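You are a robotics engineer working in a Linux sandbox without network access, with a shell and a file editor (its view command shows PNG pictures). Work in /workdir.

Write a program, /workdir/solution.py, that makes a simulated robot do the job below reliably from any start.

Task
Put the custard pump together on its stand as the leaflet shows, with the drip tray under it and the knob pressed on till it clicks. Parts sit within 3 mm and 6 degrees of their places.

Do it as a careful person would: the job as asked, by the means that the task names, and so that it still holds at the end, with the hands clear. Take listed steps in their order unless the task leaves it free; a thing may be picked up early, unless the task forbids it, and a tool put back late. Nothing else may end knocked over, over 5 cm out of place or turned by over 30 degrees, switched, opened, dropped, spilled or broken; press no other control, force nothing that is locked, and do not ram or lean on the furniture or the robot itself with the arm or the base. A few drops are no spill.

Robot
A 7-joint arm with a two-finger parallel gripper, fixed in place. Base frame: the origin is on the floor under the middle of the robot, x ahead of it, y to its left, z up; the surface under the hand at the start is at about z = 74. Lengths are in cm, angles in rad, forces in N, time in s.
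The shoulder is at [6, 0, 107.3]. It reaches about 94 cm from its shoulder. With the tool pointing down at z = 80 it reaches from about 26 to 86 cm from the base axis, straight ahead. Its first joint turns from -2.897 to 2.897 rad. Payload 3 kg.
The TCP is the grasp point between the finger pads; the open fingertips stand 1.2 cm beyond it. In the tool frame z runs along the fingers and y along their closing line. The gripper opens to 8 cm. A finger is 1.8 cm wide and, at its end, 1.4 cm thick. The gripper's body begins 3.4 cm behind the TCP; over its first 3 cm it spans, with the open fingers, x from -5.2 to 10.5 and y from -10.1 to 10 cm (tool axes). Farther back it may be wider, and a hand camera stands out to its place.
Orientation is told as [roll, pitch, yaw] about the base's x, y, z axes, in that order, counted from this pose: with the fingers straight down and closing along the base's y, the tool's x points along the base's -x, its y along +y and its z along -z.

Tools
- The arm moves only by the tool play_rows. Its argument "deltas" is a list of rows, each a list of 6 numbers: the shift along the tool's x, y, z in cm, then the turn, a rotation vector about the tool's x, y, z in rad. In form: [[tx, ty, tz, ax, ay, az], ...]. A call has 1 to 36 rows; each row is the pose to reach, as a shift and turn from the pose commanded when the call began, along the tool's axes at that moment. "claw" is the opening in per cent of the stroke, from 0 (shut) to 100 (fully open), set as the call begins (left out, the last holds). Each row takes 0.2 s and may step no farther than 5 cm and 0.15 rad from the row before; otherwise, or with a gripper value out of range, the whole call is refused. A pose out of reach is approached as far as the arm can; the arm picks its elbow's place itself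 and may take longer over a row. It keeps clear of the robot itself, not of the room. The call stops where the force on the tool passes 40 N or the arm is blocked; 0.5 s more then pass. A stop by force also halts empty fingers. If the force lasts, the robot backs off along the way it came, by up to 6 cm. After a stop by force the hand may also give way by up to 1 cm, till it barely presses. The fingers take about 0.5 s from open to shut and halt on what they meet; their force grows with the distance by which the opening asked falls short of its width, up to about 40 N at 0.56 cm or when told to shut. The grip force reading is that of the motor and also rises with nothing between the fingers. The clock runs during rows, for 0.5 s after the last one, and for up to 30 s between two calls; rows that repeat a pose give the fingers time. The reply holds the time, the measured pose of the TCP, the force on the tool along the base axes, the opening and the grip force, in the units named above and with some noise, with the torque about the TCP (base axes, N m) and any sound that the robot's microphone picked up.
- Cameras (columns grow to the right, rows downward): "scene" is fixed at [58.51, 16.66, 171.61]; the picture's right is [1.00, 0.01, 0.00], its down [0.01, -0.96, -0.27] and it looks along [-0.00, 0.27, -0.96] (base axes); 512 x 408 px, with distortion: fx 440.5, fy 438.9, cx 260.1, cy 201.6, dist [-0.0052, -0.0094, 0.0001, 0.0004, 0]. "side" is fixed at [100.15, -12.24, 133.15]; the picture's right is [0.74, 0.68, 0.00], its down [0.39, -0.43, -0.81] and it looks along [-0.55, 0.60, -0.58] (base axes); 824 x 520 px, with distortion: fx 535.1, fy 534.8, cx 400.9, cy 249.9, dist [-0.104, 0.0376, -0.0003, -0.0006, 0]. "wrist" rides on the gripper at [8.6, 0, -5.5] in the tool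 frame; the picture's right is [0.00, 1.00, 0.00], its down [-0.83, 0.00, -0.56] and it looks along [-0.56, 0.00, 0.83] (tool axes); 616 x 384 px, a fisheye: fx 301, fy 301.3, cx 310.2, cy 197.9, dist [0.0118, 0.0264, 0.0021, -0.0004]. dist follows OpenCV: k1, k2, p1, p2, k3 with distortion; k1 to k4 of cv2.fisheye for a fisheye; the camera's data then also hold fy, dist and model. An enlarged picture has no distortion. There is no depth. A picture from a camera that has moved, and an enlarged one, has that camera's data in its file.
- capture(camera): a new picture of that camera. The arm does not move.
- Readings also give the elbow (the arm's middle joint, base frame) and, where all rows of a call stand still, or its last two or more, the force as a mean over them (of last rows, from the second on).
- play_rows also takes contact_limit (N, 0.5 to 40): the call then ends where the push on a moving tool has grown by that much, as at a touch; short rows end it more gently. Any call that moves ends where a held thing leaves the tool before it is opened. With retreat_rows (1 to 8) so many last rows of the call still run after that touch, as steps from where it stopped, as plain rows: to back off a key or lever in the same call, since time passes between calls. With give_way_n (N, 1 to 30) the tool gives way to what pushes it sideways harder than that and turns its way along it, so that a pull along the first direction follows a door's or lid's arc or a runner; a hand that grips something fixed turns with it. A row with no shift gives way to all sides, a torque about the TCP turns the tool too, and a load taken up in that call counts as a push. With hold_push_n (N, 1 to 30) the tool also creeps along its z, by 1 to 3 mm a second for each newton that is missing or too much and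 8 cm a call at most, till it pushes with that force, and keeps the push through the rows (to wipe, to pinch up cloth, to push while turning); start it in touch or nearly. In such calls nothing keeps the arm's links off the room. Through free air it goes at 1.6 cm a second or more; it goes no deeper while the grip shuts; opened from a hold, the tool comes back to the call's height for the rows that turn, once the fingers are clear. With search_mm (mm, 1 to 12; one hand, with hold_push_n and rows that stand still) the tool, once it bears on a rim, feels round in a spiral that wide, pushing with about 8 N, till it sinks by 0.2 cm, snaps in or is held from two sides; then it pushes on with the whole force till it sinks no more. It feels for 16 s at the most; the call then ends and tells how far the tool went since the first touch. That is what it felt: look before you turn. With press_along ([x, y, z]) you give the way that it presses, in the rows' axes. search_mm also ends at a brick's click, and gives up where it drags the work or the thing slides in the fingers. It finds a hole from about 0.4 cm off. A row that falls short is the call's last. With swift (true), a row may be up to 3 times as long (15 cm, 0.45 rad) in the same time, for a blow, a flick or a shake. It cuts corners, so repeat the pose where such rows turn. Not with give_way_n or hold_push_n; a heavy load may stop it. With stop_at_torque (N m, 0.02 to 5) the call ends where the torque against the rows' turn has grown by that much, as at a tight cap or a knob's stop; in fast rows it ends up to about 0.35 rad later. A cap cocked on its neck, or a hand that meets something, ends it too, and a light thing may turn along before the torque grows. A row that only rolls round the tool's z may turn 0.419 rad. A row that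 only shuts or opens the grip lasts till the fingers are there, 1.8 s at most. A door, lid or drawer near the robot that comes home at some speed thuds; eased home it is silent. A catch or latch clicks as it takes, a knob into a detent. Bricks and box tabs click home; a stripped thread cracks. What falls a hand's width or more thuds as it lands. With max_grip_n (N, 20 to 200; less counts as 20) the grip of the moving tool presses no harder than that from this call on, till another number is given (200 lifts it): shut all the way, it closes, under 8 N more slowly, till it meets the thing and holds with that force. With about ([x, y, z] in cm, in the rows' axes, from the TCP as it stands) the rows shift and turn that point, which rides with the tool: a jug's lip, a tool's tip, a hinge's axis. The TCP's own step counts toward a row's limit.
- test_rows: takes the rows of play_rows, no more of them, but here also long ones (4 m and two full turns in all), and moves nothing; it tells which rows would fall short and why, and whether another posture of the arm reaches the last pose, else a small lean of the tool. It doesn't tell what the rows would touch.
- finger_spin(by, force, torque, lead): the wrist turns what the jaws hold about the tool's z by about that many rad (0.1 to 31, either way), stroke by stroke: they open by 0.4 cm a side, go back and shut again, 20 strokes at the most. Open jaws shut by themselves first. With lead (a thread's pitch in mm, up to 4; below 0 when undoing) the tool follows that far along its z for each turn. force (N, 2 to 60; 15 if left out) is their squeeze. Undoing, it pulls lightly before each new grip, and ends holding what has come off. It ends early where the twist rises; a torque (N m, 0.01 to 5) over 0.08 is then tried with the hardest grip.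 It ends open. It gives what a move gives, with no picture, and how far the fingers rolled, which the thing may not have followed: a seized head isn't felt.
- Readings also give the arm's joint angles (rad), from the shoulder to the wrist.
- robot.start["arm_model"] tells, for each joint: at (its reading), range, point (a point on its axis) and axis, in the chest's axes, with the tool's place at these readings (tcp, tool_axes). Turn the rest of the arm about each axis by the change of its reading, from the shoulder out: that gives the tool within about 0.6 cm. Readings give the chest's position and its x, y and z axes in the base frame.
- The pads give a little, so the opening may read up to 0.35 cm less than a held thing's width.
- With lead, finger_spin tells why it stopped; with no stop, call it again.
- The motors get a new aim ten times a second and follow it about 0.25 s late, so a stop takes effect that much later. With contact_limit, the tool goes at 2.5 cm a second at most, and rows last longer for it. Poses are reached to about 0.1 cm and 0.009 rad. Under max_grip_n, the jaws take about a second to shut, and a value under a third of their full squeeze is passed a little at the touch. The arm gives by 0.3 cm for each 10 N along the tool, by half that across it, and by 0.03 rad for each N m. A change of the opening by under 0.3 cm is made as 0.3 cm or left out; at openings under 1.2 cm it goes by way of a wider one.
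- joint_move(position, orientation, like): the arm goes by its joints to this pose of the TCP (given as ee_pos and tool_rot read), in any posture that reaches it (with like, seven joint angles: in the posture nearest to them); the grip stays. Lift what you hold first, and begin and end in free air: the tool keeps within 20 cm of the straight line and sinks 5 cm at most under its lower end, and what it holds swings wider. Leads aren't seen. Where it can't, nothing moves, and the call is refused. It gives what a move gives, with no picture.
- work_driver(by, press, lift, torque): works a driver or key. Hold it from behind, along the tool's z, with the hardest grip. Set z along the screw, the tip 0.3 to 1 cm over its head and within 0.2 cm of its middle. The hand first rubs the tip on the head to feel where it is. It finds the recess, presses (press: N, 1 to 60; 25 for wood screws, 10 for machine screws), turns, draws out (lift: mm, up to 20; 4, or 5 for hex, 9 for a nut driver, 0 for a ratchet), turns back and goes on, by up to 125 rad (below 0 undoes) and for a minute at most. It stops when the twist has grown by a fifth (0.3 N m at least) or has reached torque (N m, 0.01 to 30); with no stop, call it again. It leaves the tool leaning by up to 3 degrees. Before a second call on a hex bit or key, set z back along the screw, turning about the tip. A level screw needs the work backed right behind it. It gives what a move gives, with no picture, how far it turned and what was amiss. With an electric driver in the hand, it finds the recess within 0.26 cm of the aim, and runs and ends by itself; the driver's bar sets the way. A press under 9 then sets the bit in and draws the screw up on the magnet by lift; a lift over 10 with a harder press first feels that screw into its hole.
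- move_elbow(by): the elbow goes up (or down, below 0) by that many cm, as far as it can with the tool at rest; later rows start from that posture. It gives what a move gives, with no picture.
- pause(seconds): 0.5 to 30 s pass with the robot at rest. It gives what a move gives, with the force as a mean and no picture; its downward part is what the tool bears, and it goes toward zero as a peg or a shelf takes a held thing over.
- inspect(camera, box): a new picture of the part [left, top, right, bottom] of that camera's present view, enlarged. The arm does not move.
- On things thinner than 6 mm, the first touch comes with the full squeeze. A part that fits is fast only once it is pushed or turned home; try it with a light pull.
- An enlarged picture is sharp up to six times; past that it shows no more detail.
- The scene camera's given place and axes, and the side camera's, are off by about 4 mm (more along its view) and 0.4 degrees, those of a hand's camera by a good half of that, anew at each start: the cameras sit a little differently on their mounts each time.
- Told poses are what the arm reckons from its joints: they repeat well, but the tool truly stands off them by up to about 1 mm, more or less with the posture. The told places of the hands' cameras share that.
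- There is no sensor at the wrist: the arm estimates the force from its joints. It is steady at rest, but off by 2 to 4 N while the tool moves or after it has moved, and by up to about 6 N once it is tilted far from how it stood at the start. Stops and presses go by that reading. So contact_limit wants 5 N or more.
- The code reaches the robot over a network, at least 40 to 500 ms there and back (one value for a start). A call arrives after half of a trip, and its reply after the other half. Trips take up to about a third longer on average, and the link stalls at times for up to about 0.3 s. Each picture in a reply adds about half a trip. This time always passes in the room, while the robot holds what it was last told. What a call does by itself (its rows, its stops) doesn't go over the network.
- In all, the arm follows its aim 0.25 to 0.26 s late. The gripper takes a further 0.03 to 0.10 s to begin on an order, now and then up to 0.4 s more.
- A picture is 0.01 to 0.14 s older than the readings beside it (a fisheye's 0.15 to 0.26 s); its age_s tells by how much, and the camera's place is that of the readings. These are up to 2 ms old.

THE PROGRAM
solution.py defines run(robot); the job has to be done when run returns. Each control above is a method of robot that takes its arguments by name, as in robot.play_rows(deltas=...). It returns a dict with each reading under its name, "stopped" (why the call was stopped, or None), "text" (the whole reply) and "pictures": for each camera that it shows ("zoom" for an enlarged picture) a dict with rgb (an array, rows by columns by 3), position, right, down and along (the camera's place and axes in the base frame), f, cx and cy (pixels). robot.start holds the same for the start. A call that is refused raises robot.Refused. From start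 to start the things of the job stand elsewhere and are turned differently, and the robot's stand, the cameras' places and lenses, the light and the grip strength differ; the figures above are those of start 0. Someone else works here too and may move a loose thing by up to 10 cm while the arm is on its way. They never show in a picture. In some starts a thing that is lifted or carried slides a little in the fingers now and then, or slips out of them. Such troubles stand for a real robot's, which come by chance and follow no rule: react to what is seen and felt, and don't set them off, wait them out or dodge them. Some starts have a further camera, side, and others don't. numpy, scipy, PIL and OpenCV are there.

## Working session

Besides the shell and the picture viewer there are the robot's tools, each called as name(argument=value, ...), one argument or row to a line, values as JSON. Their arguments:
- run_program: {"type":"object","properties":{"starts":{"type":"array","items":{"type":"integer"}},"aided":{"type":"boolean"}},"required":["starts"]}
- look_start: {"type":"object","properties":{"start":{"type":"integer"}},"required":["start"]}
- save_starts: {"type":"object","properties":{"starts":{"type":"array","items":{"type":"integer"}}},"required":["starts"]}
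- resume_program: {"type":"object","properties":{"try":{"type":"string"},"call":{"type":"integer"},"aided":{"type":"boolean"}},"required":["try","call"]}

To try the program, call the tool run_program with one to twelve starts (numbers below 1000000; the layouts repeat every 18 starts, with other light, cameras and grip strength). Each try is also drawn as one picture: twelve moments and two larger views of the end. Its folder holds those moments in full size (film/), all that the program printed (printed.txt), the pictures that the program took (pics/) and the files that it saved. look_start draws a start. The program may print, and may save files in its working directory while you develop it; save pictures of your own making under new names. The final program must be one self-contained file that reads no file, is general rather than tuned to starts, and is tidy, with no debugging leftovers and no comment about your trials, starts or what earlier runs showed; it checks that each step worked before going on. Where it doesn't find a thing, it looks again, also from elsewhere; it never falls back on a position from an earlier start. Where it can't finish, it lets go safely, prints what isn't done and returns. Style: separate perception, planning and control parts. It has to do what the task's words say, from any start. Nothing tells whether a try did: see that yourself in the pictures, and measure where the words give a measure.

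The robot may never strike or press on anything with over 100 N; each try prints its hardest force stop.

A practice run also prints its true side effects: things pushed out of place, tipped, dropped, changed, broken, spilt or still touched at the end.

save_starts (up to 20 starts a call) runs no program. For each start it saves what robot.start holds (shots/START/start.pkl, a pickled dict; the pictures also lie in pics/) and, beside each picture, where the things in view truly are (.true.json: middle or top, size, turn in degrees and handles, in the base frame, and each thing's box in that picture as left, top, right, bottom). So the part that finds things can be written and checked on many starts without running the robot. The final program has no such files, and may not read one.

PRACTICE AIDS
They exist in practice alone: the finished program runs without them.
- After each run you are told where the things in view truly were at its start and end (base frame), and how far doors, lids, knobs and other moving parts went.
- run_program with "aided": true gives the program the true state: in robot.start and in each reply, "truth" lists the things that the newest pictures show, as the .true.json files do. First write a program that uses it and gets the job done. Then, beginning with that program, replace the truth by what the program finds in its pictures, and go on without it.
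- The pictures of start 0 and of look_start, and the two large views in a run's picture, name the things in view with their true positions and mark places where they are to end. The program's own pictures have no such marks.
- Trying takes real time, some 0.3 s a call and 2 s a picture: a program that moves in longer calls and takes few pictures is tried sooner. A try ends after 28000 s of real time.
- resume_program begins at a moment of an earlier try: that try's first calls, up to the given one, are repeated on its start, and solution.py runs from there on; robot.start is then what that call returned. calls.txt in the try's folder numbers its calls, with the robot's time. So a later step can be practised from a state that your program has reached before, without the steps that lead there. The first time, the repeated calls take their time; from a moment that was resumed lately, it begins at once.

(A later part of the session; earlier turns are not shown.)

View /workdir/pics/a.png

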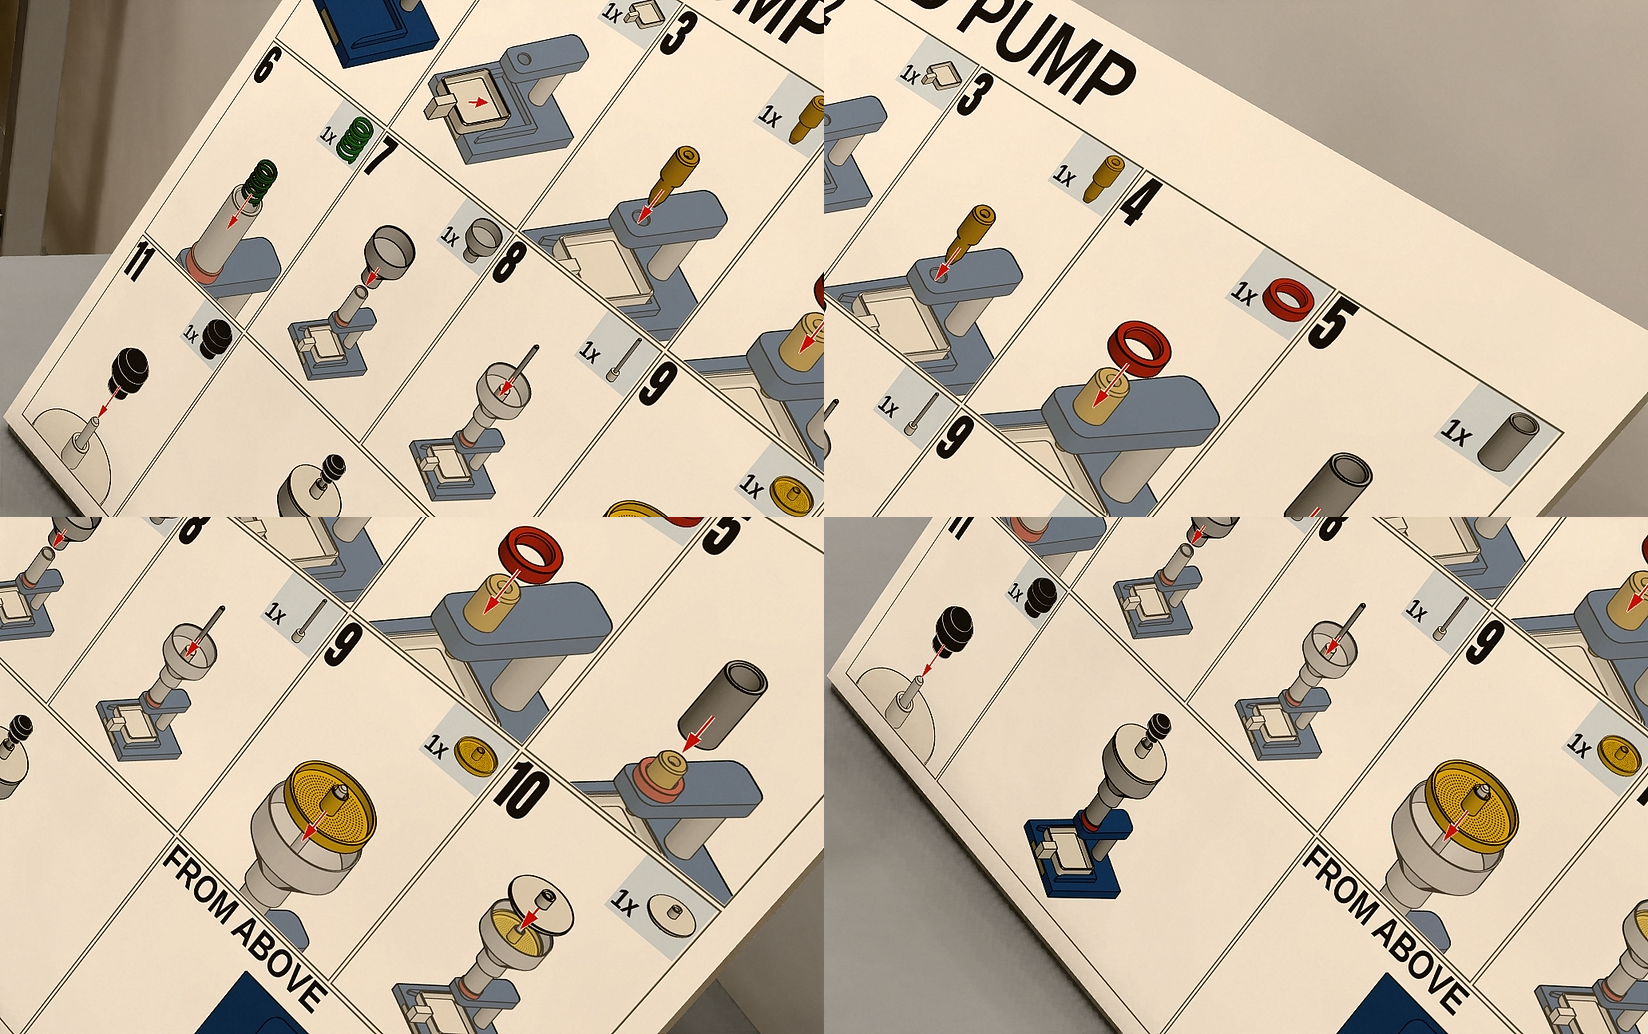

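View /workdir/pics/b.png

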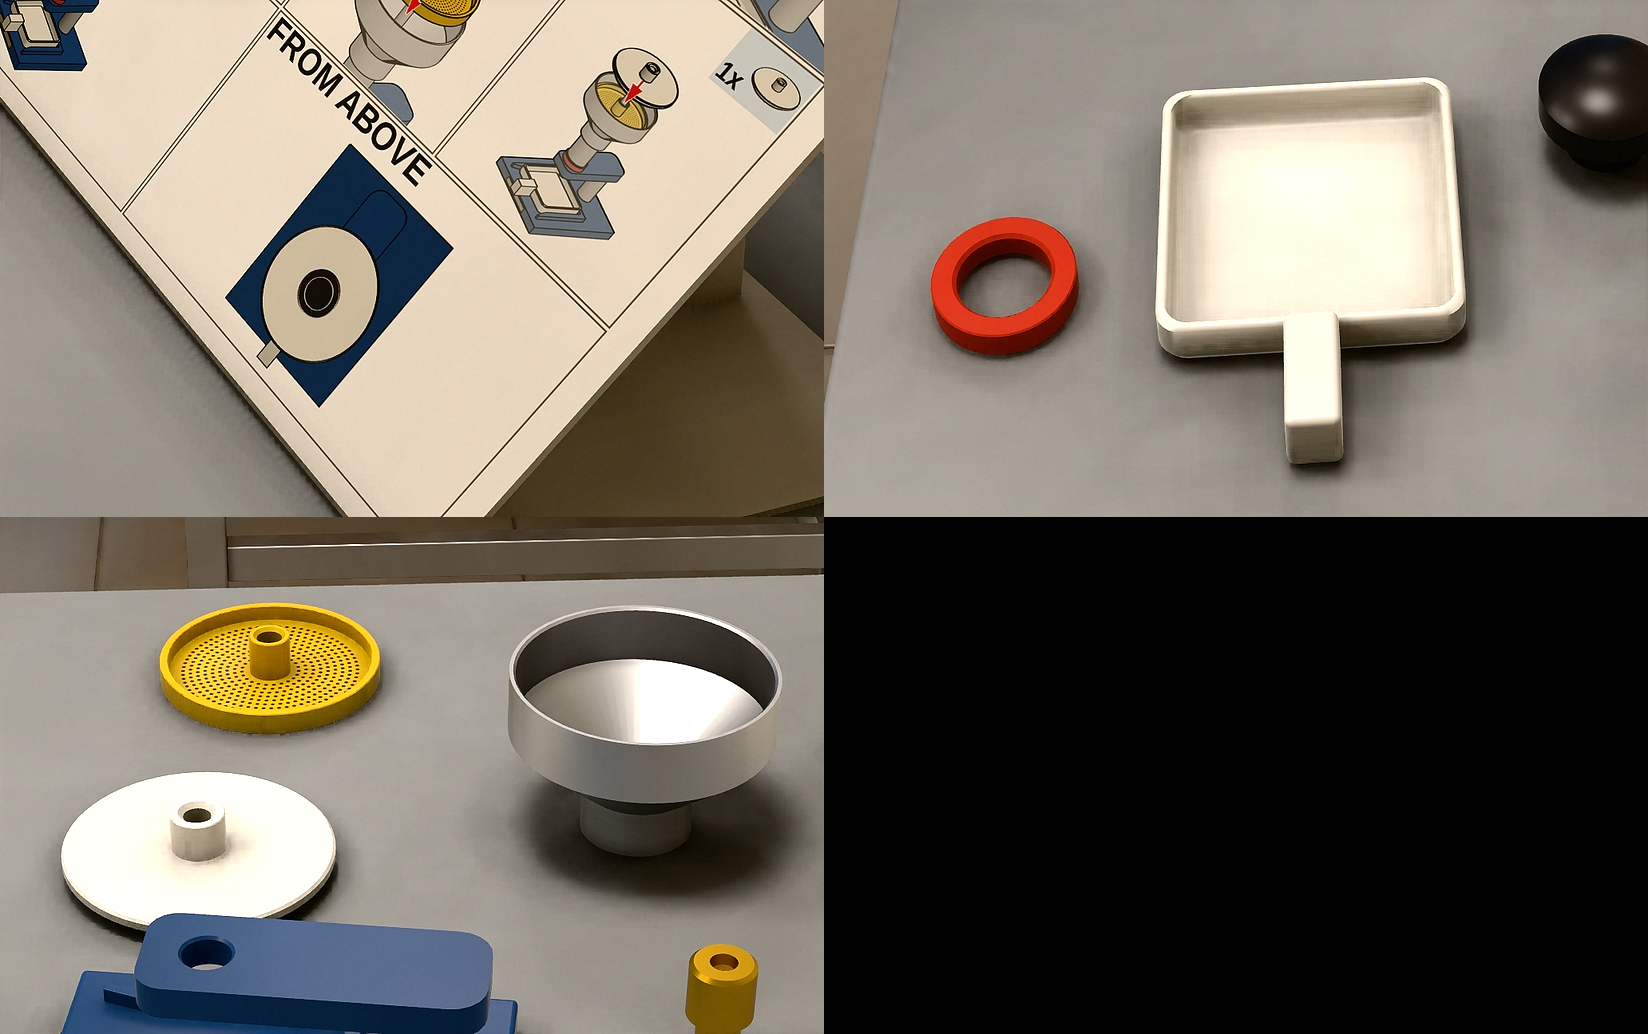

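```bash
cd /workdir; cat > truthlib.py <<'E'
import json, glob, pickle, numpy as np
def truth(s):
    T={}
    for f in sorted(glob.glob(f'/workdir/shots/{s}/pics/*.true.json')):
        for t in json.load(open(f))['things']:
            T.setdefault(t['name'],t)
    return T
def start(s): return pickle.load(open(f'/workdir/shots/{s}/start.pkl','rb'))
E
python3 - <<'E'
from truthlib import *
for s in range(18):
    T=truth(s); d=start(s)
    st=T['custard pump stand']; c=np.array(st['centre']); a=np.radians(st['yaw'])
    R=np.array([[np.cos(a),np.sin(a)],[-np.sin(a),np.cos(a)]])
    print(s,'ee',d['ee_pos'],d['tool_rot'],'stand',st['centre'],st['yaw'],st['size'],'r=%.0f az=%.0f'%(np.hypot(*c[:2]),np.degrees(np.arctan2(c[1],c[0]))),'chest',d['chest position'], list(d['pictures']))
    print('    '+'; '.join('%s %s r%.0f%s%s'%(n.split()[-1],np.round(R@(np.array(t['centre'])-c)[:2]).astype(int).tolist(),np.hypot(*t['centre'][:2]), ' yaw%d'%((t['yaw']-st['yaw']+180)%360-180) if n.split()[-1] in('tray','holder') else '', ' TILT%s'%t['tilt'] if t['tilt'] else '') for n,t in T.items() if t is not st))
import collections
S=collections.defaultdict(set)
for s in range(18):
    for n,t in truth(s).items(): S[n].add((tuple(t['size']),round(t['foot_top_z'][0]-truth(s)['custard pump stand']['foot_top_z'][0],1)))
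for n in S: print(n,S[n])
E
```

```text
0 ee [42.64, 23.11, 104.91] [0.0, 0.0, 0.0] stand [51.3, 35.2, 77.8] -54.0 [13.0, 16.0, 7.6] r=62 az=34 chest [0.0, 0.0, 107.31] ['scene', 'wrist', 'side']
    tray [23, 2] r69 yaw101; nozzle [-5, 15] r77; ring [24, -6] r62; barrel [24, 14] r80; spring [0, -13] r50; hopper [-20, 12] r76; plunger [15, 18] r82; sieve [-30, -5] r64; lid [-16, -5] r59; knob [17, 9] r74; holder [12, 18] r81 yaw9
1 ee [48.51, 0.34, 100.92] [0.002, 0.002, -0.004] stand [58.8, 44.6, 77.8] -45.0 [13.0, 16.0, 7.6] r=74 az=37 chest [0.0, 0.0, 107.3] ['scene', 'wrist', 'side']
    tray [3, -18] r57 yaw-20; nozzle [-11, -3] r70; ring [16, -11] r67; barrel [28, 7] r89; spring [22, -17] r65; hopper [-21, 0] r74; plunger [18, -1] r77; sieve [-29, -16] r61; lid [-12, -18] r55; knob [23, -10] r72; tartlet [38, -17] r74
2 ee [2.86, 50.64, 109.49] [0.0, 0.0, 0.0] stand [54.4, 48.7, 77.8] -45.0 [13.0, 16.0, 7.6] r=73 az=42 chest [0.01, 0.0, 107.29] ['scene', 'wrist', 'side']
    tray [3, -16] r58 yaw-108; nozzle [30, -3] r78; ring [28, -13] r68; barrel [-11, -16] r57; spring [16, 7] r82; hopper [-15, 2] r76; plunger [18, -3] r74; sieve [-27, 0] r77; lid [-23, -16] r60; knob [20, -18] r60
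3 ee [38.83, 13.29, 109.38] [0.0, 0.0, 0.0] stand [63.0, 49.1, 77.8] -38.0 [13.0, 16.0, 7.6] r=80 az=38 chest [-0.0, -0.01, 107.3] ['scene', 'wrist', 'side']
    tray [4, -22] r61 yaw48; nozzle [16, -26] r63; ring [19, -21] r68; barrel [24, -14] r77; spring [30, 3] r95; hopper [-18, 5] r83; plunger [21, 2] r89; sieve [-32, -9] r69; lid [-16, -16] r62; knob [11, -9] r75
4 ee [40.68, 33.39, 109.67] [0.0, 0.0, 0.002] stand [29.0, 52.5, 77.8] 0.0 [13.0, 16.0, 7.6] r=60 az=61 chest [-0.0, -0.0, 107.31] ['scene', 'wrist', 'side']
    tray [21, -15] r62 yaw8; nozzle [20, 9] r79; ring [30, -13] r70; barrel [24, -3] r73; spring [10, -7] r60; hopper [-18, -11] r43; plunger [18, 4] r73; sieve [-25, 15] r68; lid [-2, -16] r46; knob [27, 6] r81; holder [15, 4] r72 yaw3; tartlet [40, -17] r77
5 ee [26.08, 39.22, 99.35] [0.0, 0.0, -0.002] stand [63.6, 35.3, 77.8] -45.0 [13.0, 16.0, 7.6] r=73 az=29 chest [0.01, 0.01, 107.31] ['scene', 'wrist', 'side']
    tray [18, -20] r63 yaw85; nozzle [12, -3] r74; ring [28, -10] r77; barrel [19, -12] r70; spring [5, -18] r58; hopper [-19, 3] r73; plunger [17, 8] r86; sieve [-27, -15] r55; lid [-10, -18] r53; knob [20, -6] r76
6 ee [50.67, 1.55, 108.52] [0.002, -0.002, 0.007] stand [59.9, 39.1, 77.8] -49.0 [13.0, 16.0, 7.6] r=72 az=33 chest [0.0, 0.0, 107.31] ['scene', 'wrist', 'side']
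    tray [-14, -20] r51 yaw84; nozzle [-13, -9] r62; ring [27, -16] r66; barrel [20, -13] r65; spring [12, -10] r65; hopper [-23, 5] r77; plunger [23, 1] r79; sieve [-27, -8] r65; lid [1, -19] r53; knob [18, 10] r86; tartlet [40, -16] r74
7 ee [49.96, 19.78, 99.99] [0.0, 0.0, -0.002] stand [56.3, 49.7, 77.8] 47.0 [13.0, 16.0, 7.6] r=75 az=41 chest [-0.01, -0.01, 107.29] ['scene', 'wrist', 'side']
    tray [-11, -15] r68 yaw172; nozzle [-1, -30] r83; ring [-1, -15] r77; barrel [-12, -28] r72; spring [-19, -1] r56; hopper [1, 16] r76; plunger [8, -22] r88; sieve [-5, 31] r74; lid [-13, 16] r62; knob [11, 2] r86; tartlet [-15, -38] r75; tray [-3, -39] r85 yaw-92; holder [9, -19] r87 yaw-98
8 ee [36.72, 42.23, 105.28] [-0.002, 0.002, -0.002] stand [59.7, 38.1, 77.8] -45.0 [13.0, 16.0, 7.6] r=71 az=33 chest [-0.0, -0.01, 107.29] ['scene', 'wrist', 'side']
    tray [15, -19] r59 yaw112; nozzle [-5, -16] r55; ring [11, -5] r70; barrel [29, -8] r75; spring [-4, -22] r48; hopper [-23, 4] r73; plunger [17, 8] r84; sieve [-31, -12] r59; lid [-16, -14] r55; knob [25, 8] r87
9 ee [41.38, 15.11, 105.51] [0.0, 0.0, 0.002] stand [60.1, 46.2, 77.8] -37.0 [13.0, 16.0, 7.6] r=76 az=38 chest [-0.01, 0.01, 107.31] ['scene', 'wrist', 'side']
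    tray [13, -21] r62 yaw-153; nozzle [25, -12] r76; ring [25, -25] r66; barrel [26, -7] r81; spring [19, 4] r86; hopper [-18, 3] r77; plunger [18, -3] r80; sieve [-24, -9] r64; lid [-4, -21] r55; knob [27, 2] r88
10 ee [46.83, -12.65, 103.81] [0.0, 0.0, 0.0] stand [61.1, 39.0, 77.8] -136.0 [13.0, 16.0, 7.6] r=72 az=33 chest [-0.0, 0.02, 107.29] ['scene', 'wrist', 'side']
    tray [11, 18] r69 yaw26; nozzle [-7, 14] r83; ring [21, 9] r55; barrel [-6, 29] r89; spring [7, 33] r80; hopper [0, -22] r72; plunger [-1, 19] r79; sieve [17, -25] r55; lid [14, -10] r57; knob [13, 31] r74; tartlet [19, 43] r78
11 ee [45.35, 21.85, 109.37] [0.0, 0.0, -0.002] stand [53.4, 35.1, 77.8] -49.0 [13.0, 16.0, 7.6] r=64 az=33 chest [-0.0, -0.02, 107.3] ['scene', 'wrist', 'side']
    tray [3, -16] r48 yaw-121; nozzle [24, 7] r78; ring [21, -21] r52; barrel [21, -14] r57; spring [21, -7] r64; hopper [-15, -1] r63; plunger [18, 8] r76; sieve [-31, 5] r72; lid [-24, -18] r48; knob [30, -11] r65; holder [16, 7] r74 yaw14
12 ee [18.08, 43.62, 106.89] [0.0, 0.0, 0.0] stand [51.5, 39.1, 77.8] -43.0 [13.0, 16.0, 7.6] r=65 az=37 chest [0.02, 0.0, 107.29] ['scene', 'wrist', 'side']
    tray [21, -9] r64 yaw175; nozzle [-4, -13] r51; ring [-3, -13] r51; barrel [26, 5] r78; spring [7, -17] r50; hopper [-15, -2] r61; plunger [19, 7] r76; sieve [-28, -4] r62; lid [-21, -18] r46; knob [-11, -20] r44
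13 ee [37.06, 31.31, 102.58] [-0.002, 0.0, 0.0] stand [66.0, 32.5, 77.8] -40.0 [13.0, 16.0, 7.6] r=74 az=26 chest [0.01, 0.0, 107.31] ['scene', 'wrist', 'side']
    tray [12, -19] r64 yaw55; nozzle [18, 9] r90; ring [30, -6] r86; barrel [20, -9] r77; spring [25, -20] r72; hopper [-14, 1] r70; plunger [17, 1] r83; sieve [-28, 7] r74; lid [-22, -18] r50; knob [-6, -16] r57
14 ee [39.16, 28.61, 103.89] [0.0, 0.0, 0.0] stand [59.2, 48.0, 77.8] -42.0 [13.0, 16.0, 7.6] r=76 az=39 chest [-0.0, -0.0, 107.31] ['scene', 'wrist', 'side']
    tray [1, -17] r59 yaw108; nozzle [14, -9] r71; ring [30, -23] r67; barrel [23, -8] r76; spring [13, -14] r66; hopper [-23, -2] r74; plunger [18, 1] r82; sieve [-28, -18] r60; lid [-14, -19] r56; knob [19, -18] r65; holder [15, 1] r81 yaw8
15 ee [43.71, -19.33, 109.34] [0.0, 0.0, 0.002] stand [68.4, -19.4, 77.8] -90.0 [13.0, 16.0, 7.6] r=71 az=-16 chest [-0.01, -0.0, 107.31] ['scene', 'wrist', 'side']
    tray [16, -16] r63 yaw55; nozzle [12, 11] r86; ring [17, -6] r73; barrel [30, -10] r76; spring [-1, -12] r59; hopper [-17, 2] r71; plunger [22, 1] r81; sieve [-26, -16] r53; lid [-10, -21] r48; knob [4, -20] r54
16 ee [42.47, 1.52, 105.33] [0.0, 0.0, 0.0] stand [55.8, 52.2, 77.8] -44.0 [13.0, 16.0, 7.6] r=76 az=43 chest [0.0, 0.01, 107.31] ['scene', 'wrist', 'side']
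    tray [10, -20] r58 yaw-154; nozzle [26, -14] r69; ring [23, -24] r59; barrel [29, -20] r65; spring [22, -6] r75; hopper [-19, -4] r73; plunger [19, 2] r81; sieve [-27, -19] r62; lid [-13, -23] r54; knob [29, 10] r92; tartlet [41, -21] r71
17 ee [40.64, 21.25, 104.6] [0.0, -0.002, 0.001] stand [65.8, 36.7, 77.8] -47.0 [13.0, 16.0, 7.6] r=75 az=29 chest [-0.0, 0.02, 107.29] ['scene', 'wrist', 'side']
    tray [24, -13] r73 yaw172; nozzle [31, -3] r85; ring [13, -17] r64; barrel [12, 12] r90; spring [16, -3] r77; hopper [-23, 5] r78; plunger [19, 4] r86; sieve [-20, -13] r60; lid [-3, -17] r59; knob [23, -3] r81
custard pump stand {((13.0, 16.0, 7.6), 0.0)}
drip tray {((8.0, 11.2, 1.8), 0.0)}
pump nozzle {((2.4, 2.4, 4.8), 0.0)}
seal ring {((3.8, 3.8, 0.8), 0.0)}
pump barrel {((3.4, 3.4, 5.2), 0.0)}
plunger spring {((2.3, 2.2, 2.6), 0.0)}
custard hopper {((10.6, 10.6, 7.2), 0.0)}
pump plunger {((2.4, 2.4, 11.2), 0.5)}
custard sieve {((9.7, 9.7, 2.1), 0.0)}
hopper lid {((10.8, 10.8, 2.6), 0.0)}
plunger knob {((3.8, 3.8, 2.7), 0.0)}
pump parts holder {((11.0, 4.5, 2.3), 0.0)}
tartlet {((5.0, 5.2, 2.3), 0.4)}
narrow tray {((9.5, 34.0, 0.8), 0.0)}
```

```bash
cd /workdir; python3 - <<'E'
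from truthlib import *
from scipy.spatial.transform import Rotation as Rot
R0=np.diag([-1.,1,-1])
for s in range(18):
    d=start(s); w=d['pictures']['wrist']
    R=Rot.from_euler('xyz',d['tool_rot']).as_matrix()@R0
    print(s,np.round(R.T@(w['position']-d['ee_pos']),2),np.round(R.T@w['along'],3),w['f'],w['cx'],w['cy'],w['rgb'].shape[:2],'| scene',d['pictures']['scene']['position'],d['pictures']['scene']['f'],'| side',d['pictures']['side']['position'],d['pictures']['side']['f'], d['joint angles'][2::2])
E
cat > solution.py <<'E'
import numpy as np, time, pickle
from scipy.spatial.transform import Rotation as Rot
R0=np.diag([-1.,1,-1])
def ori(yaw,tilt=0.):
    return Rot.from_euler('z',yaw).as_matrix()@Rot.from_euler('y',-tilt).as_matrix()@R0
class Arm:
    def __init__(s,robot):
        s.r=robot; s.last=robot.start
        s.p=np.array(s.last['ee_pos']); s.R=Rot.from_euler('xyz',s.last['tool_rot']).as_matrix()@R0
    def go(s,p,R=None,step=3.,**kw):
        p=np.array(p,float); R=s.R if R is None else R
        d=s.R.T@(p-s.p); w=Rot.from_matrix(s.R.T@R).as_rotvec()
        n=int(max(1,np.ceil(np.linalg.norm(d)/step),np.ceil(np.linalg.norm(w)/0.12)))
        rows=[list(np.r_[d,w]*k/n) for k in range(1,n+1)]
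        t=time.time()
        s.last=s.r.play_rows(deltas=rows,**kw); s.p=p; s.R=R
        print('go',np.round(p,2),'->',s.last['ee_pos'],s.last['tool_rot'],'want',np.round(Rot.from_matrix(R@R0.T).as_euler('xyz'),3),s.last['stopped'],list(s.last['pictures']),'%.1fs'%(time.time()-t))
        return s.last
def run(robot):
    a=Arm(robot)
    print(robot.start['truth'])
    r=a.go([50,25,100],ori(0.6)); print(r['text']); print([k for k in r])
    r=a.go([49.8,33,88],ori(np.radians(36))); 
    for i in range(2):
        t=time.time(); r=robot.inspect(camera='wrist',box=[200,120,420,260]); print(r['text'],time.time()-t)
        print({k:(v if k!='rgb' else v.shape) for k,v in r["pictures"]["zoom"].items()})
    t=time.time(); r=robot.capture(camera='wrist'); print(r['text'],time.time()-t)
    print({k:(v if k!='rgb' else v.shape) for k,v in r["pictures"]["wrist"].items()})
    r=robot.inspect(camera='side',box=[220,100,480,340])
    r=a.go([49.8,33,88],ori(np.radians(126)))
    r=robot.inspect(camera='side',box=[220,100,480,340])
    r=a.go([49.8,33,88],ori(np.radians(-44)),claw=0)
    r=robot.inspect(camera='side',box=[220,100,480,340])
    t=time.time(); r=robot.pause(seconds=0.5); print(r['text'],time.time()-t)
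    t=time.time(); r=robot.test_rows(deltas=[[0,0,5,0,0,0],[-30,30,5,0,0,0]]); print(r,time.time()-t)
    t=time.time(); r=robot.joint_move(position=[55,25,100],orientation=[0,0,0.5]); print(r['text'],time.time()-t)
E
```

```text
0 [ 8.62 -0.03 -5.41] [-0.563  0.     0.826] 301.0 310.2 197.9 (384, 616) | scene [ 58.51  16.66 171.61] 440.5 | side [100.15 -12.24 133.15] 535.1 [0.028, 0.01, 0.553]
1 [ 8.65 -0.01 -5.37] [-0.563 -0.     0.826] 301.0 310.2 197.9 (384, 616) | scene [ 28.36  27.28 178.2 ] 472.0 | side [ 87.2  -23.1  142.96] 613.5 [0.007, 0.003, 0.007]
2 [ 8.65 -0.04 -5.38] [-0.564 -0.     0.826] 301.0 310.2 197.9 (384, 616) | scene [ 33.8   14.   217.87] 547.5 | side [ 70.23 -22.48 156.55] 561.4 [0.688, 0.126, 1.534]
3 [ 8.65 -0.03 -5.42] [-0.562  0.     0.827] 301.0 310.2 197.9 (384, 616) | scene [ 14.66  42.35 175.64] 400.7 | side [ 81.71 -28.28 142.5 ] 636.3 [-0.003, -0.002, 0.387]
4 [ 8.65  0.01 -5.39] [-0.563 -0.001  0.827] 301.0 310.2 197.9 (384, 616) | scene [  4.1   34.4  171.83] 373.4 | side [ 85.69   7.33 140.22] 623.6 [0.023, 0.005, 0.761]
5 [ 8.64 -0.01 -5.41] [-0.562  0.     0.827] 301.0 310.2 197.9 (384, 616) | scene [ 49.35   6.14 172.39] 452.6 | side [ 76.99 -37.18 138.23] 572.9 [0.012, 0.005, 1.096]
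6 [ 8.64 -0.03 -5.39] [-0.562  0.001  0.827] 301.0 310.2 197.9 (384, 616) | scene [ 41.79  16.99 171.34] 483.1 | side [ -5.14  56.88 145.29] 567.9 [0.007, 0.005, 0.024]
7 [ 8.63 -0.05 -5.4 ] [-0.563 -0.001  0.826] 301.0 310.2 197.9 (384, 616) | scene [ 49.36  22.42 175.74] 398.7 | side [-28.29  41.1  183.38] 649.9 [0.003, 0.0, 0.422]
8 [ 8.65 -0.07 -5.38] [-0.561  0.     0.827] 301.0 310.2 197.9 (384, 616) | scene [ 43.17  10.65 177.19] 441.3 | side [ 47.93 -65.74 167.4 ] 649.9 [0.002, 0.0, 0.942]
9 [ 8.62  0.01 -5.38] [-0.562 -0.002  0.827] 301.0 310.2 197.9 (384, 616) | scene [ 25.6   43.16 170.11] 384.8 | side [ 68.42 -34.06 131.44] 555.8 [0.03, 0.016, 0.389]
10 [ 8.64  0.01 -5.4 ] [-0.56   0.001  0.828] 301.0 310.2 197.9 (384, 616) | scene [ 47.79   4.72 176.28] 480.2 | side [ 89.87 -34.79 139.27] 577.1 [-0.312, -0.124, -0.201]
11 [ 8.65 -0.07 -5.36] [-0.565 -0.     0.825] 301.0 310.2 197.9 (384, 616) | scene [ 50.57  66.98 171.06] 439.5 | side [-20.51  41.35 139.84] 531.4 [0.005, 0.0, 0.508]
12 [ 8.66 -0.04 -5.38] [-0.564  0.001  0.826] 301.0 310.2 197.9 (384, 616) | scene [ 24.32  12.98 172.98] 521.5 | side [ 60.84 -30.67 145.36] 607.7 [0.002, 0.0, 1.3]
13 [ 8.65 -0.05 -5.38] [-0.563  0.001  0.827] 301.0 310.2 197.9 (384, 616) | scene [ 45.92  11.45 172.33] 547.5 | side [ 83.07 -65.22 160.09] 649.9 [0.007, 0.002, 0.787]
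14 [ 8.66 -0.01 -5.43] [-0.562  0.     0.827] 301.0 310.2 197.9 (384, 616) | scene [ 36.9   28.2  178.51] 486.2 | side [-48.32  81.6  151.36] 649.9 [0.002, 0.002, 0.712]
15 [ 8.62 -0.05 -5.43] [-0.562 -0.     0.827] 301.0 310.2 197.9 (384, 616) | scene [ 69.11 -28.69 175.22] 364.5 | side [ 12.05 -78.23 187.  ] 649.9 [-0.293, -0.129, -0.368]
16 [ 8.64 -0.06 -5.37] [-0.563 -0.     0.826] 301.0 310.2 197.9 (384, 616) | scene [ 51.62  46.69 182.92] 469.6 | side [-43.41  33.51 182.19] 649.9 [0.014, 0.009, 0.033]
17 [ 8.66 -0.03 -5.4 ] [-0.562 -0.     0.827] 301.0 310.2 197.9 (384, 616) | scene [ 42.9   15.89 172.25] 448.1 | side [102.4  -72.92 205.6 ] 649.9 [0.01, 0.003, 0.546]
```

run_program(
  starts=[0],
  aided=true,
)

```text
start 0: the program ran to its end; ended at 22 s after 13 calls; force stops 0; side effects: none; picture: runs/003_start0/film.png
truly, at the start (base frame, cm): custard pump stand middle [51.3, 35.2, 77.8], turned -54.0 degrees; drip tray middle [66.1, 18.0, 74.9], turned 47.0 degrees; pump nozzle middle [60.6, 48.2, 76.4], turned 175.0 degrees; seal ring middle [60.5, 12.2, 74.4], turned 54.0 degrees; pump barrel middle [76.7, 24.2, 76.6], turned 83.0 degrees; plunger spring middle [40.9, 28.0, 75.3], turned 61.0 degrees; custard hopper middle [49.0, 58.6, 77.6], turned -26.0 degrees; pump plunger middle [74.7, 34.2, 80.1], turned -45.0 degrees; custard sieve middle [29.8, 57.0, 75.0], turned -117.0 degrees; hopper lid middle [38.0, 44.7, 75.3], turned -53.0 degrees; plunger knob middle [68.8, 26.8, 75.3], turned -26.0 degrees; pump parts holder middle [72.7, 36.1, 75.1], turned -45.0 degrees
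truly, at the end (base frame, cm): custard pump stand middle [51.3, 35.2, 77.8], turned -54.0 degrees; drip tray middle [66.1, 18.0, 74.9], turned 47.0 degrees; pump nozzle middle [60.6, 48.2, 76.4], turned 175.0 degrees; seal ring middle [60.5, 12.2, 74.4], turned 54.0 degrees; pump barrel middle [76.7, 24.2, 76.6], turned 83.0 degrees; plunger spring middle [40.9, 28.0, 75.3], turned 61.0 degrees; custard hopper middle [49.0, 58.6, 77.6], turned -26.0 degrees; pump plunger middle [74.7, 34.2, 80.1], turned -45.0 degrees; custard sieve middle [29.8, 57.0, 75.0], turned -117.0 degrees; hopper lid middle [38.0, 44.7, 75.3], turned -53.0 degrees; plunger knob middle [68.8, 26.8, 75.3], turned -26.0 degrees; pump parts holder middle [72.7, 36.1, 75.1], turned -45.0 degrees; tartlet middle [73.8, 5.2, 75.5], turned 135.0 degrees; tartlet middle [79.8, 11.2, 75.5], turned -175.0 degrees; narrow tray middle [82.7, 14.1, 74.4], turned -45.0 degrees; tartlet middle [85.7, 17.1, 75.5], turned -125.0 degrees
'size': [13.0, 16.0, 7.6], 'yaw': -54.0, 'tilt': 0, 'foot_top_z': [74.0, 81.6]}, {'name': 'drip tray', 'centre': [66.1, 18.0, 74.9], 'size': [8.0, 11.2, 1.8], 'yaw': 47.0, 'tilt': 0, 'foot_top_z': [74.0, 75.8]}, {'name': 'pump nozzle', 'centre': [60.6, 48.2, 76.4], 'size': [2.4, 2.4, 4.8], 'yaw': 175.0, 'tilt': 0, 'foot_top_z': [74.0, 78.8]}, {'name': 'seal ring', 'centre': [60.5, 12.2, 74.4], 'size': [3.8, 3.8, 0.8], 'yaw': 54.0, 'tilt': 0, 'foot_top_z': [74.0, 74.8]}, {'name': 'pump barrel', 'centre': [76.7, 24.2, 76.6], 'size': [3.4, 3.4, 5.2], 'yaw': 83.0, 'tilt': 0, 'foot_top_z': [74.0, 79.2]}, {'name': 'plunger spring', 'centre': [40.9, 28.0, 75.3], 'size': [2.3, 2.2, 2.6], 'yaw': 61.0, 'tilt': 0, 'foot_top_z': [74.0, 76.6]}, {'name': 'custard hopper', 'centre': [49.0,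 58.6, 77.6], 'size': [10.6, 10.6, 7.2], 'yaw': -26.0, 'tilt': 0, 'foot_top_z': [74.0, 81.2]}, {'name': 'pump plunger', 'centre': [74.7, 34.2, 80.1], 'size': [2.4, 2.4, 11.2], 'yaw': -45.0, 'tilt': 0, 'foot_top_z': [74.5, 85.7]}, {'name': 'custard sieve', 'centre': [29.8, 57.0, 75.0], 'size': [9.7, 9.7, 2.1], 'yaw': -117.0, 'tilt': 0, 'foot_top_z': [74.0, 76.1]}, {'name': 'hopper lid', 'centre': [38.0, 44.7, 75.3], 'size': [10.8, 10.8, 2.6], 'yaw': -53.0, 'tilt': 0, 'foot_top_z': [74.0, 76.6]}, {'name': 'plunger knob', 'centre': [68.8, 26.8, 75.3], 'size': [3.8, 3.8, 2.7], 'yaw': -26.0, 'tilt': 0, 'foot_top_z': [74.0, 76.7]}, {'name': 'pump parts holder', 'centre': [72.7, 36.1, 75.1], 'size': [11.0, 4.5, 2.3], 'yaw': -45.0, 'tilt': 0, 'foot_top_z': [74.0, 76.3]}, {'name': 'tartlet', 'centre': [73.8, 5.2, 75.5], 'size': [5.0, 5.2, 2.3], 'yaw': 135.0, 'tilt': 0, 'foot_top_z': [74.4, 76.7]}, {'name': 'tartlet', 'centre': [79.8, 11.2, 75.5], 'size': [5.0, 5.2, 2.3], 'yaw': -175.0, 'tilt': 0, 'foot_top_z': [74.4, 76.7]}, {'name': 'narrow tray', 'centre': [82.7, 14.1, 74.4], 'size': [9.5, 34.0, 0.8], 'yaw': -45.0, 'tilt': 0, 'foot_top_z': [74.0, 74.8]}, {'name': 'tartlet', 'centre': [85.7, 17.1, 75.5], 'size': [5.0, 5.2, 2.3], 'yaw': -125.0, 'tilt': 0, 'foot_top_z': [74.4, 76.7]}], 'pictures': {}} 0.42879605293273926
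clock: 21.5
ee_pos: [55.04, 24.94, 100.0]
tool_rot: [0.0, 0.002, 0.499]
wrist_force: [-0.6, 0.2, 0.1]
wrist_torque: [-0.04, -0.05, -0.18]
gripper_width: 0.0
grasp_force: 26.5
joint angles: [0.48, 0.089, -0.009, 2.152, 0.0, 0.902, -0.03]
elbow: [15.8, 5.01, 137.99]
chest position: [0.0, 0.0, 107.31]
chest axes: [[1.0, 0.0, 0.0], [0.0, 1.0, 0.0], [0.0, 0.0, 1.0]] 1.286696195602417
```

```bash
cd /workdir; cut -c1-420 runs/003_start0/printed.txt | grep -v '^chest\|^elbow\|^wrist_t' | tail -n +2| head -70; ls runs/003_start0/pics; cat runs/003_start0/calls.txt
```

```text
go [ 50.  25. 100.] -> [50.02, 24.98, 100.02] [0.004, 0.002, 0.604] want [0.  0.  0.6] None [] 0.9s
clock: 1.8
ee_pos: [50.02, 24.98, 100.02]
tool_rot: [0.004, 0.002, 0.604]
wrist_force: [-0.3, -0.2, 0.0]
gripper_width: 8.0
grasp_force: 0.1
joint angles: [0.555, -0.033, -0.04, 2.304, 0.002, 0.873, -0.089]
joints allow a turn about the tool's z of: [2.094, -3.491]
['stopped', 'text', 'clock', 'ee_pos', 'tool_rot', 'wrist_force', 'wrist_torque', 'gripper_width', 'grasp_force', 'joint angles', 'elbow', "joints allow a turn about the tool's z of", 'chest position', 'chest axes', 'truth', 'pictures']
go [49.8 33.  88. ] -> [49.84, 33.02, 88.03] [-0.003, 0.002, 0.627] want [0.    0.    0.628] None [] 0.9s
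2.62 times; it has an f, cx and cy of its own 1.0609557628631592
{'position': array([42.81, 27.93, 93.37]), 'right': array([-0.587 ,  0.8095, -0.0018]), 'down': array([0.6684, 0.4861, 0.5629]), 'along': array([ 0.4566,  0.3293, -0.8265]), 'f': 788.8, 'cx': 308.5, 'cy': 330.5, 'age_s': 0.18, 'rgb': (616, 616, 3)}
2.62 times; it has an f, cx and cy of its own 0.9704740047454834
{'position': array([42.81, 27.92, 93.38]), 'right': array([-0.5869,  0.8096, -0.0017]), 'down': array([0.6685, 0.4859, 0.5631]), 'along': array([ 0.4567,  0.3294, -0.8264]), 'f': 788.8, 'cx': 308.5, 'cy': 330.5, 'age_s': 0.172, 'rgb': (616, 616, 3)}
taken 0.9898025989532471
{'position': array([42.81, 27.92, 93.39]), 'right': array([-0.587 ,  0.8095, -0.0017]), 'down': array([0.6684, 0.4859, 0.5631]), 'along': array([ 0.4567,  0.3294, -0.8264]), 'f': 301.0, 'cx': 310.2, 'cy': 197.9, 'fy': 301.3, 'dist': array([ 0.0118,  0.0264,  0.0021, -0.0004]), 'model': 'fisheye', 'age_s': 0.181, 'rgb': (384, 616, 3)}
go [49.8 33.  88. ] -> [49.76, 32.98, 87.99] [-0.002, 0.0, 2.206] want [0.    0.    2.199] None [] 1.6s
go [49.8 33.  88. ] -> [49.81, 33.03, 88.02] [-0.002, 0.002, -0.772] want [ 0.     0.    -0.768] None [] 2.6s
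clock: 18.0
ee_pos: [49.82, 33.03, 88.02]
tool_rot: [-0.002, 0.002, -0.766]
wrist_force: [0.6, -0.3, 0.6]
mean force: [0.8, -0.5, 0.56]
gripper_width: 0.0
grasp_force: 25.9
joint angles: [0.817, 0.298, -0.169, 2.227, 0.089, 0.625, 1.351]
{'stopped': None, 'text': 'would fall short: row 2 (row 2: the arm is stretched; short by 12.9 cm and 0.0 rad; no clear posture reaches the last pose from here)', 'would fall short': 'row 2 (row 2: the arm is stretched; short by 12.9 cm and 0.0 rad; no clear posture reaches the last pose from here)', 'truth': [{'name': 'custard pump stand', 'centre': [51.3, 35.2, 77.8], 'size': [13.0, 16.0, 7.6], 'yaw': -54.0, 'tilt'
clock: 21.5
ee_pos: [55.04, 24.94, 100.0]
tool_rot: [0.0, 0.002, 0.499]
wrist_force: [-0.6, 0.2, 0.1]
gripper_width: 0.0
grasp_force: 26.5
joint angles: [0.48, 0.089, -0.009, 2.152, 0.0, 0.902, -0.03]
000_scene.json
000_scene.png
000_side.json
000_side.png
000_wrist.json
000_wrist.png
003_zoom.json
003_zoom.png
004_zoom.json
004_zoom.png
005_wrist.json
005_wrist.png
007_zoom.json
007_zoom.png
009_zoom.json
009_zoom.png
012_zoom.json
012_zoom.png
1 1.8 s play_rows
2 3.8 s play_rows
3 4.1 s inspect
4 4.7 s inspect
5 5.2 s capture
6 5.8 s inspect
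7 9.5 s play_rows
8 10.0 s inspect
9 16.0 s play_rows
10 16.4 s inspect
11 18.0 s pause
12 18.4 s test_rows
13 21.5 s joint_move
```

```bash
cd /workdir; cat > mont.py <<'E'
import cv2, numpy as np, sys
def mont(files,out,cols=2,w=None,gain=1.0):
    ims=[cv2.imread(f) if isinstance(f,str) else f for f in files]
    if w: ims=[cv2.resize(i,(w,int(i.shape[0]*w/i.shape[1])),interpolation=cv2.INTER_AREA) for i in ims]
    H=max(i.shape[0] for i in ims); W=max(i.shape[1] for i in ims)
    rows=(len(ims)+cols-1)//cols
    M=np.zeros((rows*H,cols*W,3),np.uint8)
    for k,i in enumerate(ims):
        M[k//cols*H:k//cols*H+i.shape[0],k%cols*W:k%cols*W+i.shape[1]]=cv2.convertScaleAbs(i,alpha=gain)
    cv2.imwrite(out,M)
if __name__=='__main__':
    mont(sys.argv[4:],sys.argv[1],int(sys.argv[2]),int(sys.argv[3]) or None)
E
p=runs/003_start0/pics; python3 mont.py pics/a.png 2 0 $p/003_zoom.png $p/005_wrist.png $p/007_zoom.png $p/009_zoom.png $p/012_zoom.png
```

```text
(no output)
```

View /workdir/pics/a.png

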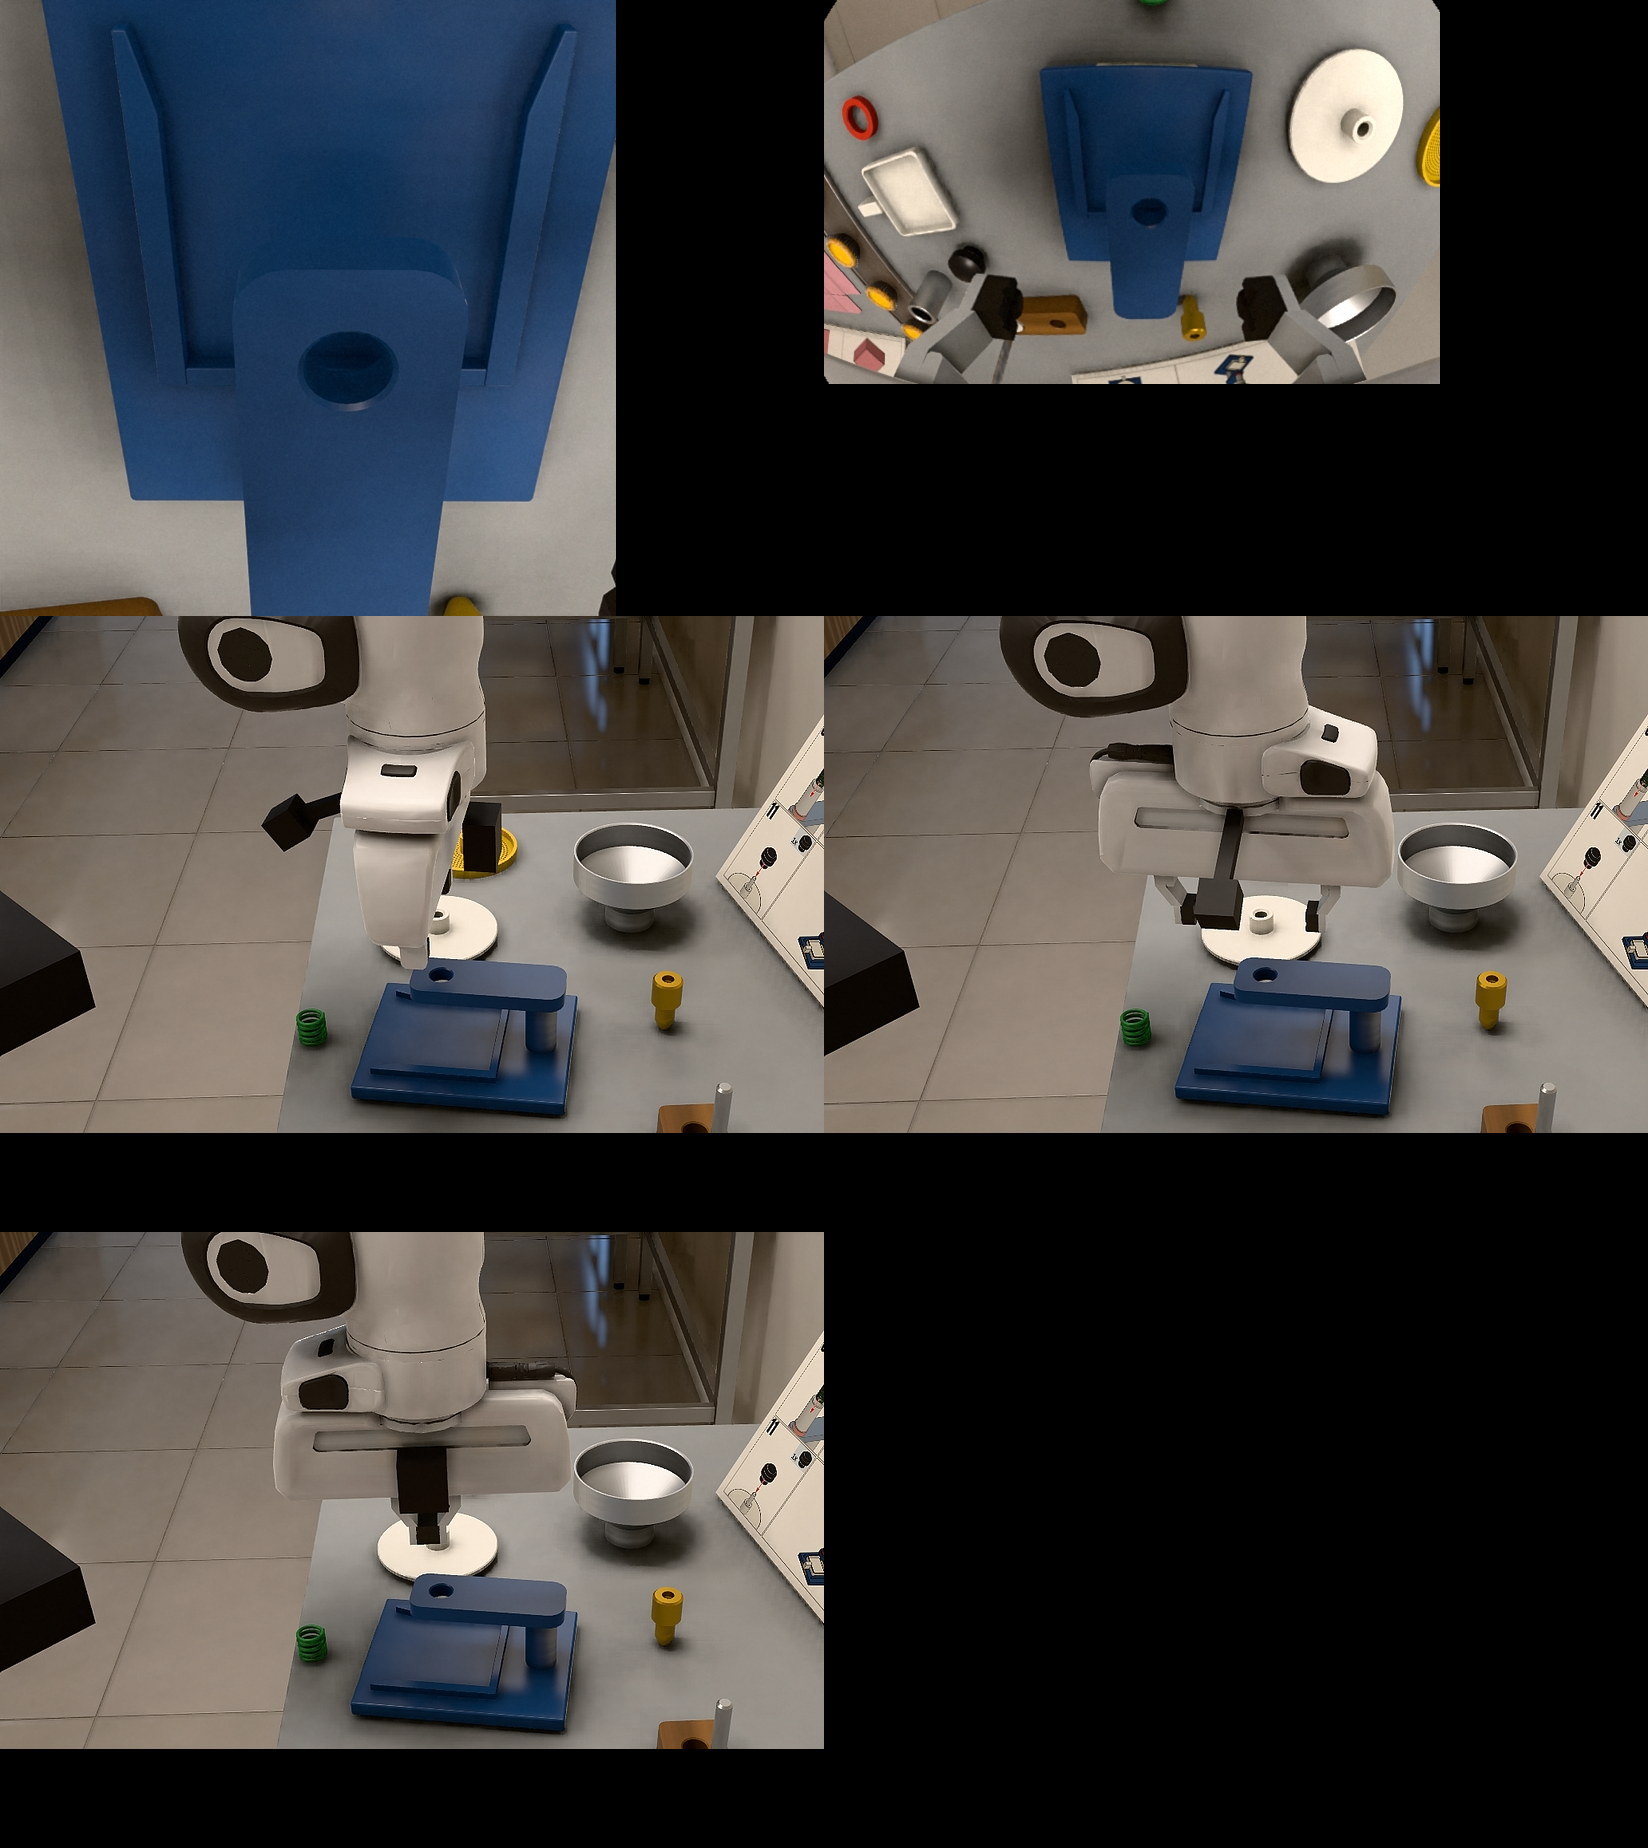

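```bash
cd /workdir; python3 - <<'E'
from truthlib import *
S=np.array([6,0,107.3])
def slack(p,t):
    d=p-S; r=np.hypot(*d[:2]); z=d[2]
    zt=np.array([np.sin(t),-np.cos(t)]); u=np.array([np.cos(t),np.sin(t)])
    w=np.array([r,z])-20.7*zt-8.8*u
    return 71.94-np.linalg.norm(w)
gz={'tray':75.5,'nozzle':78,'ring':75.4,'barrel':78.2,'spring':76.5,'hopper':80.5,'plunger':84.5,'sieve':76.2,'lid':76.5,'knob':76.2}
for s in range(18):
    o=[]
    for n,t in truth(s).items():
        k=n.split()[-1]
        if k in gz and n!='narrow tray':
            p=np.array(t['centre'][:2]+[gz[k]])
            if slack(p,0)<1.0:
                ts=[a for a in range(0,60) if slack(p,np.radians(a))>1.0]
                o.append((k,round(np.hypot(*(p-S)[:2]),1),ts[0] if ts else 'none %.2f'%max(slack(p,np.radians(a)) for a in range(60))))
    print(s,o)
import cv2
ims=[cv2.resize(start(s)['pictures']['wrist']['rgb'][260:384,100:520,::-1],None,fx=1,fy=1) for s in range(18)]
import mont; mont.mont(ims,'pics/a.png',3)
E
```

```text
0 []
1 [('barrel', np.float64(83.1), 13)]
2 []
3 [('spring', np.float64(89.0), 'none 0.25'), ('plunger', np.float64(83.7), 12)]
4 []
5 [('plunger', np.float64(80.3), 2)]
6 [('knob', np.float64(80.0), 4)]
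7 [('plunger', np.float64(82.7), 9), ('knob', np.float64(81.5), 8)]
8 [('knob', np.float64(80.9), 6)]
9 [('spring', np.float64(80.8), 6), ('knob', np.float64(82.8), 13)]
10 [('barrel', np.float64(82.8), 12)]
11 []
12 []
13 [('nozzle', np.float64(84.4), 18), ('ring', np.float64(79.6), 3)]
14 []
15 [('nozzle', np.float64(80.2), 4)]
16 [('knob', np.float64(86.9), 32)]
17 [('barrel', np.float64(84.8), 19), ('plunger', np.float64(79.9), 1)]
```

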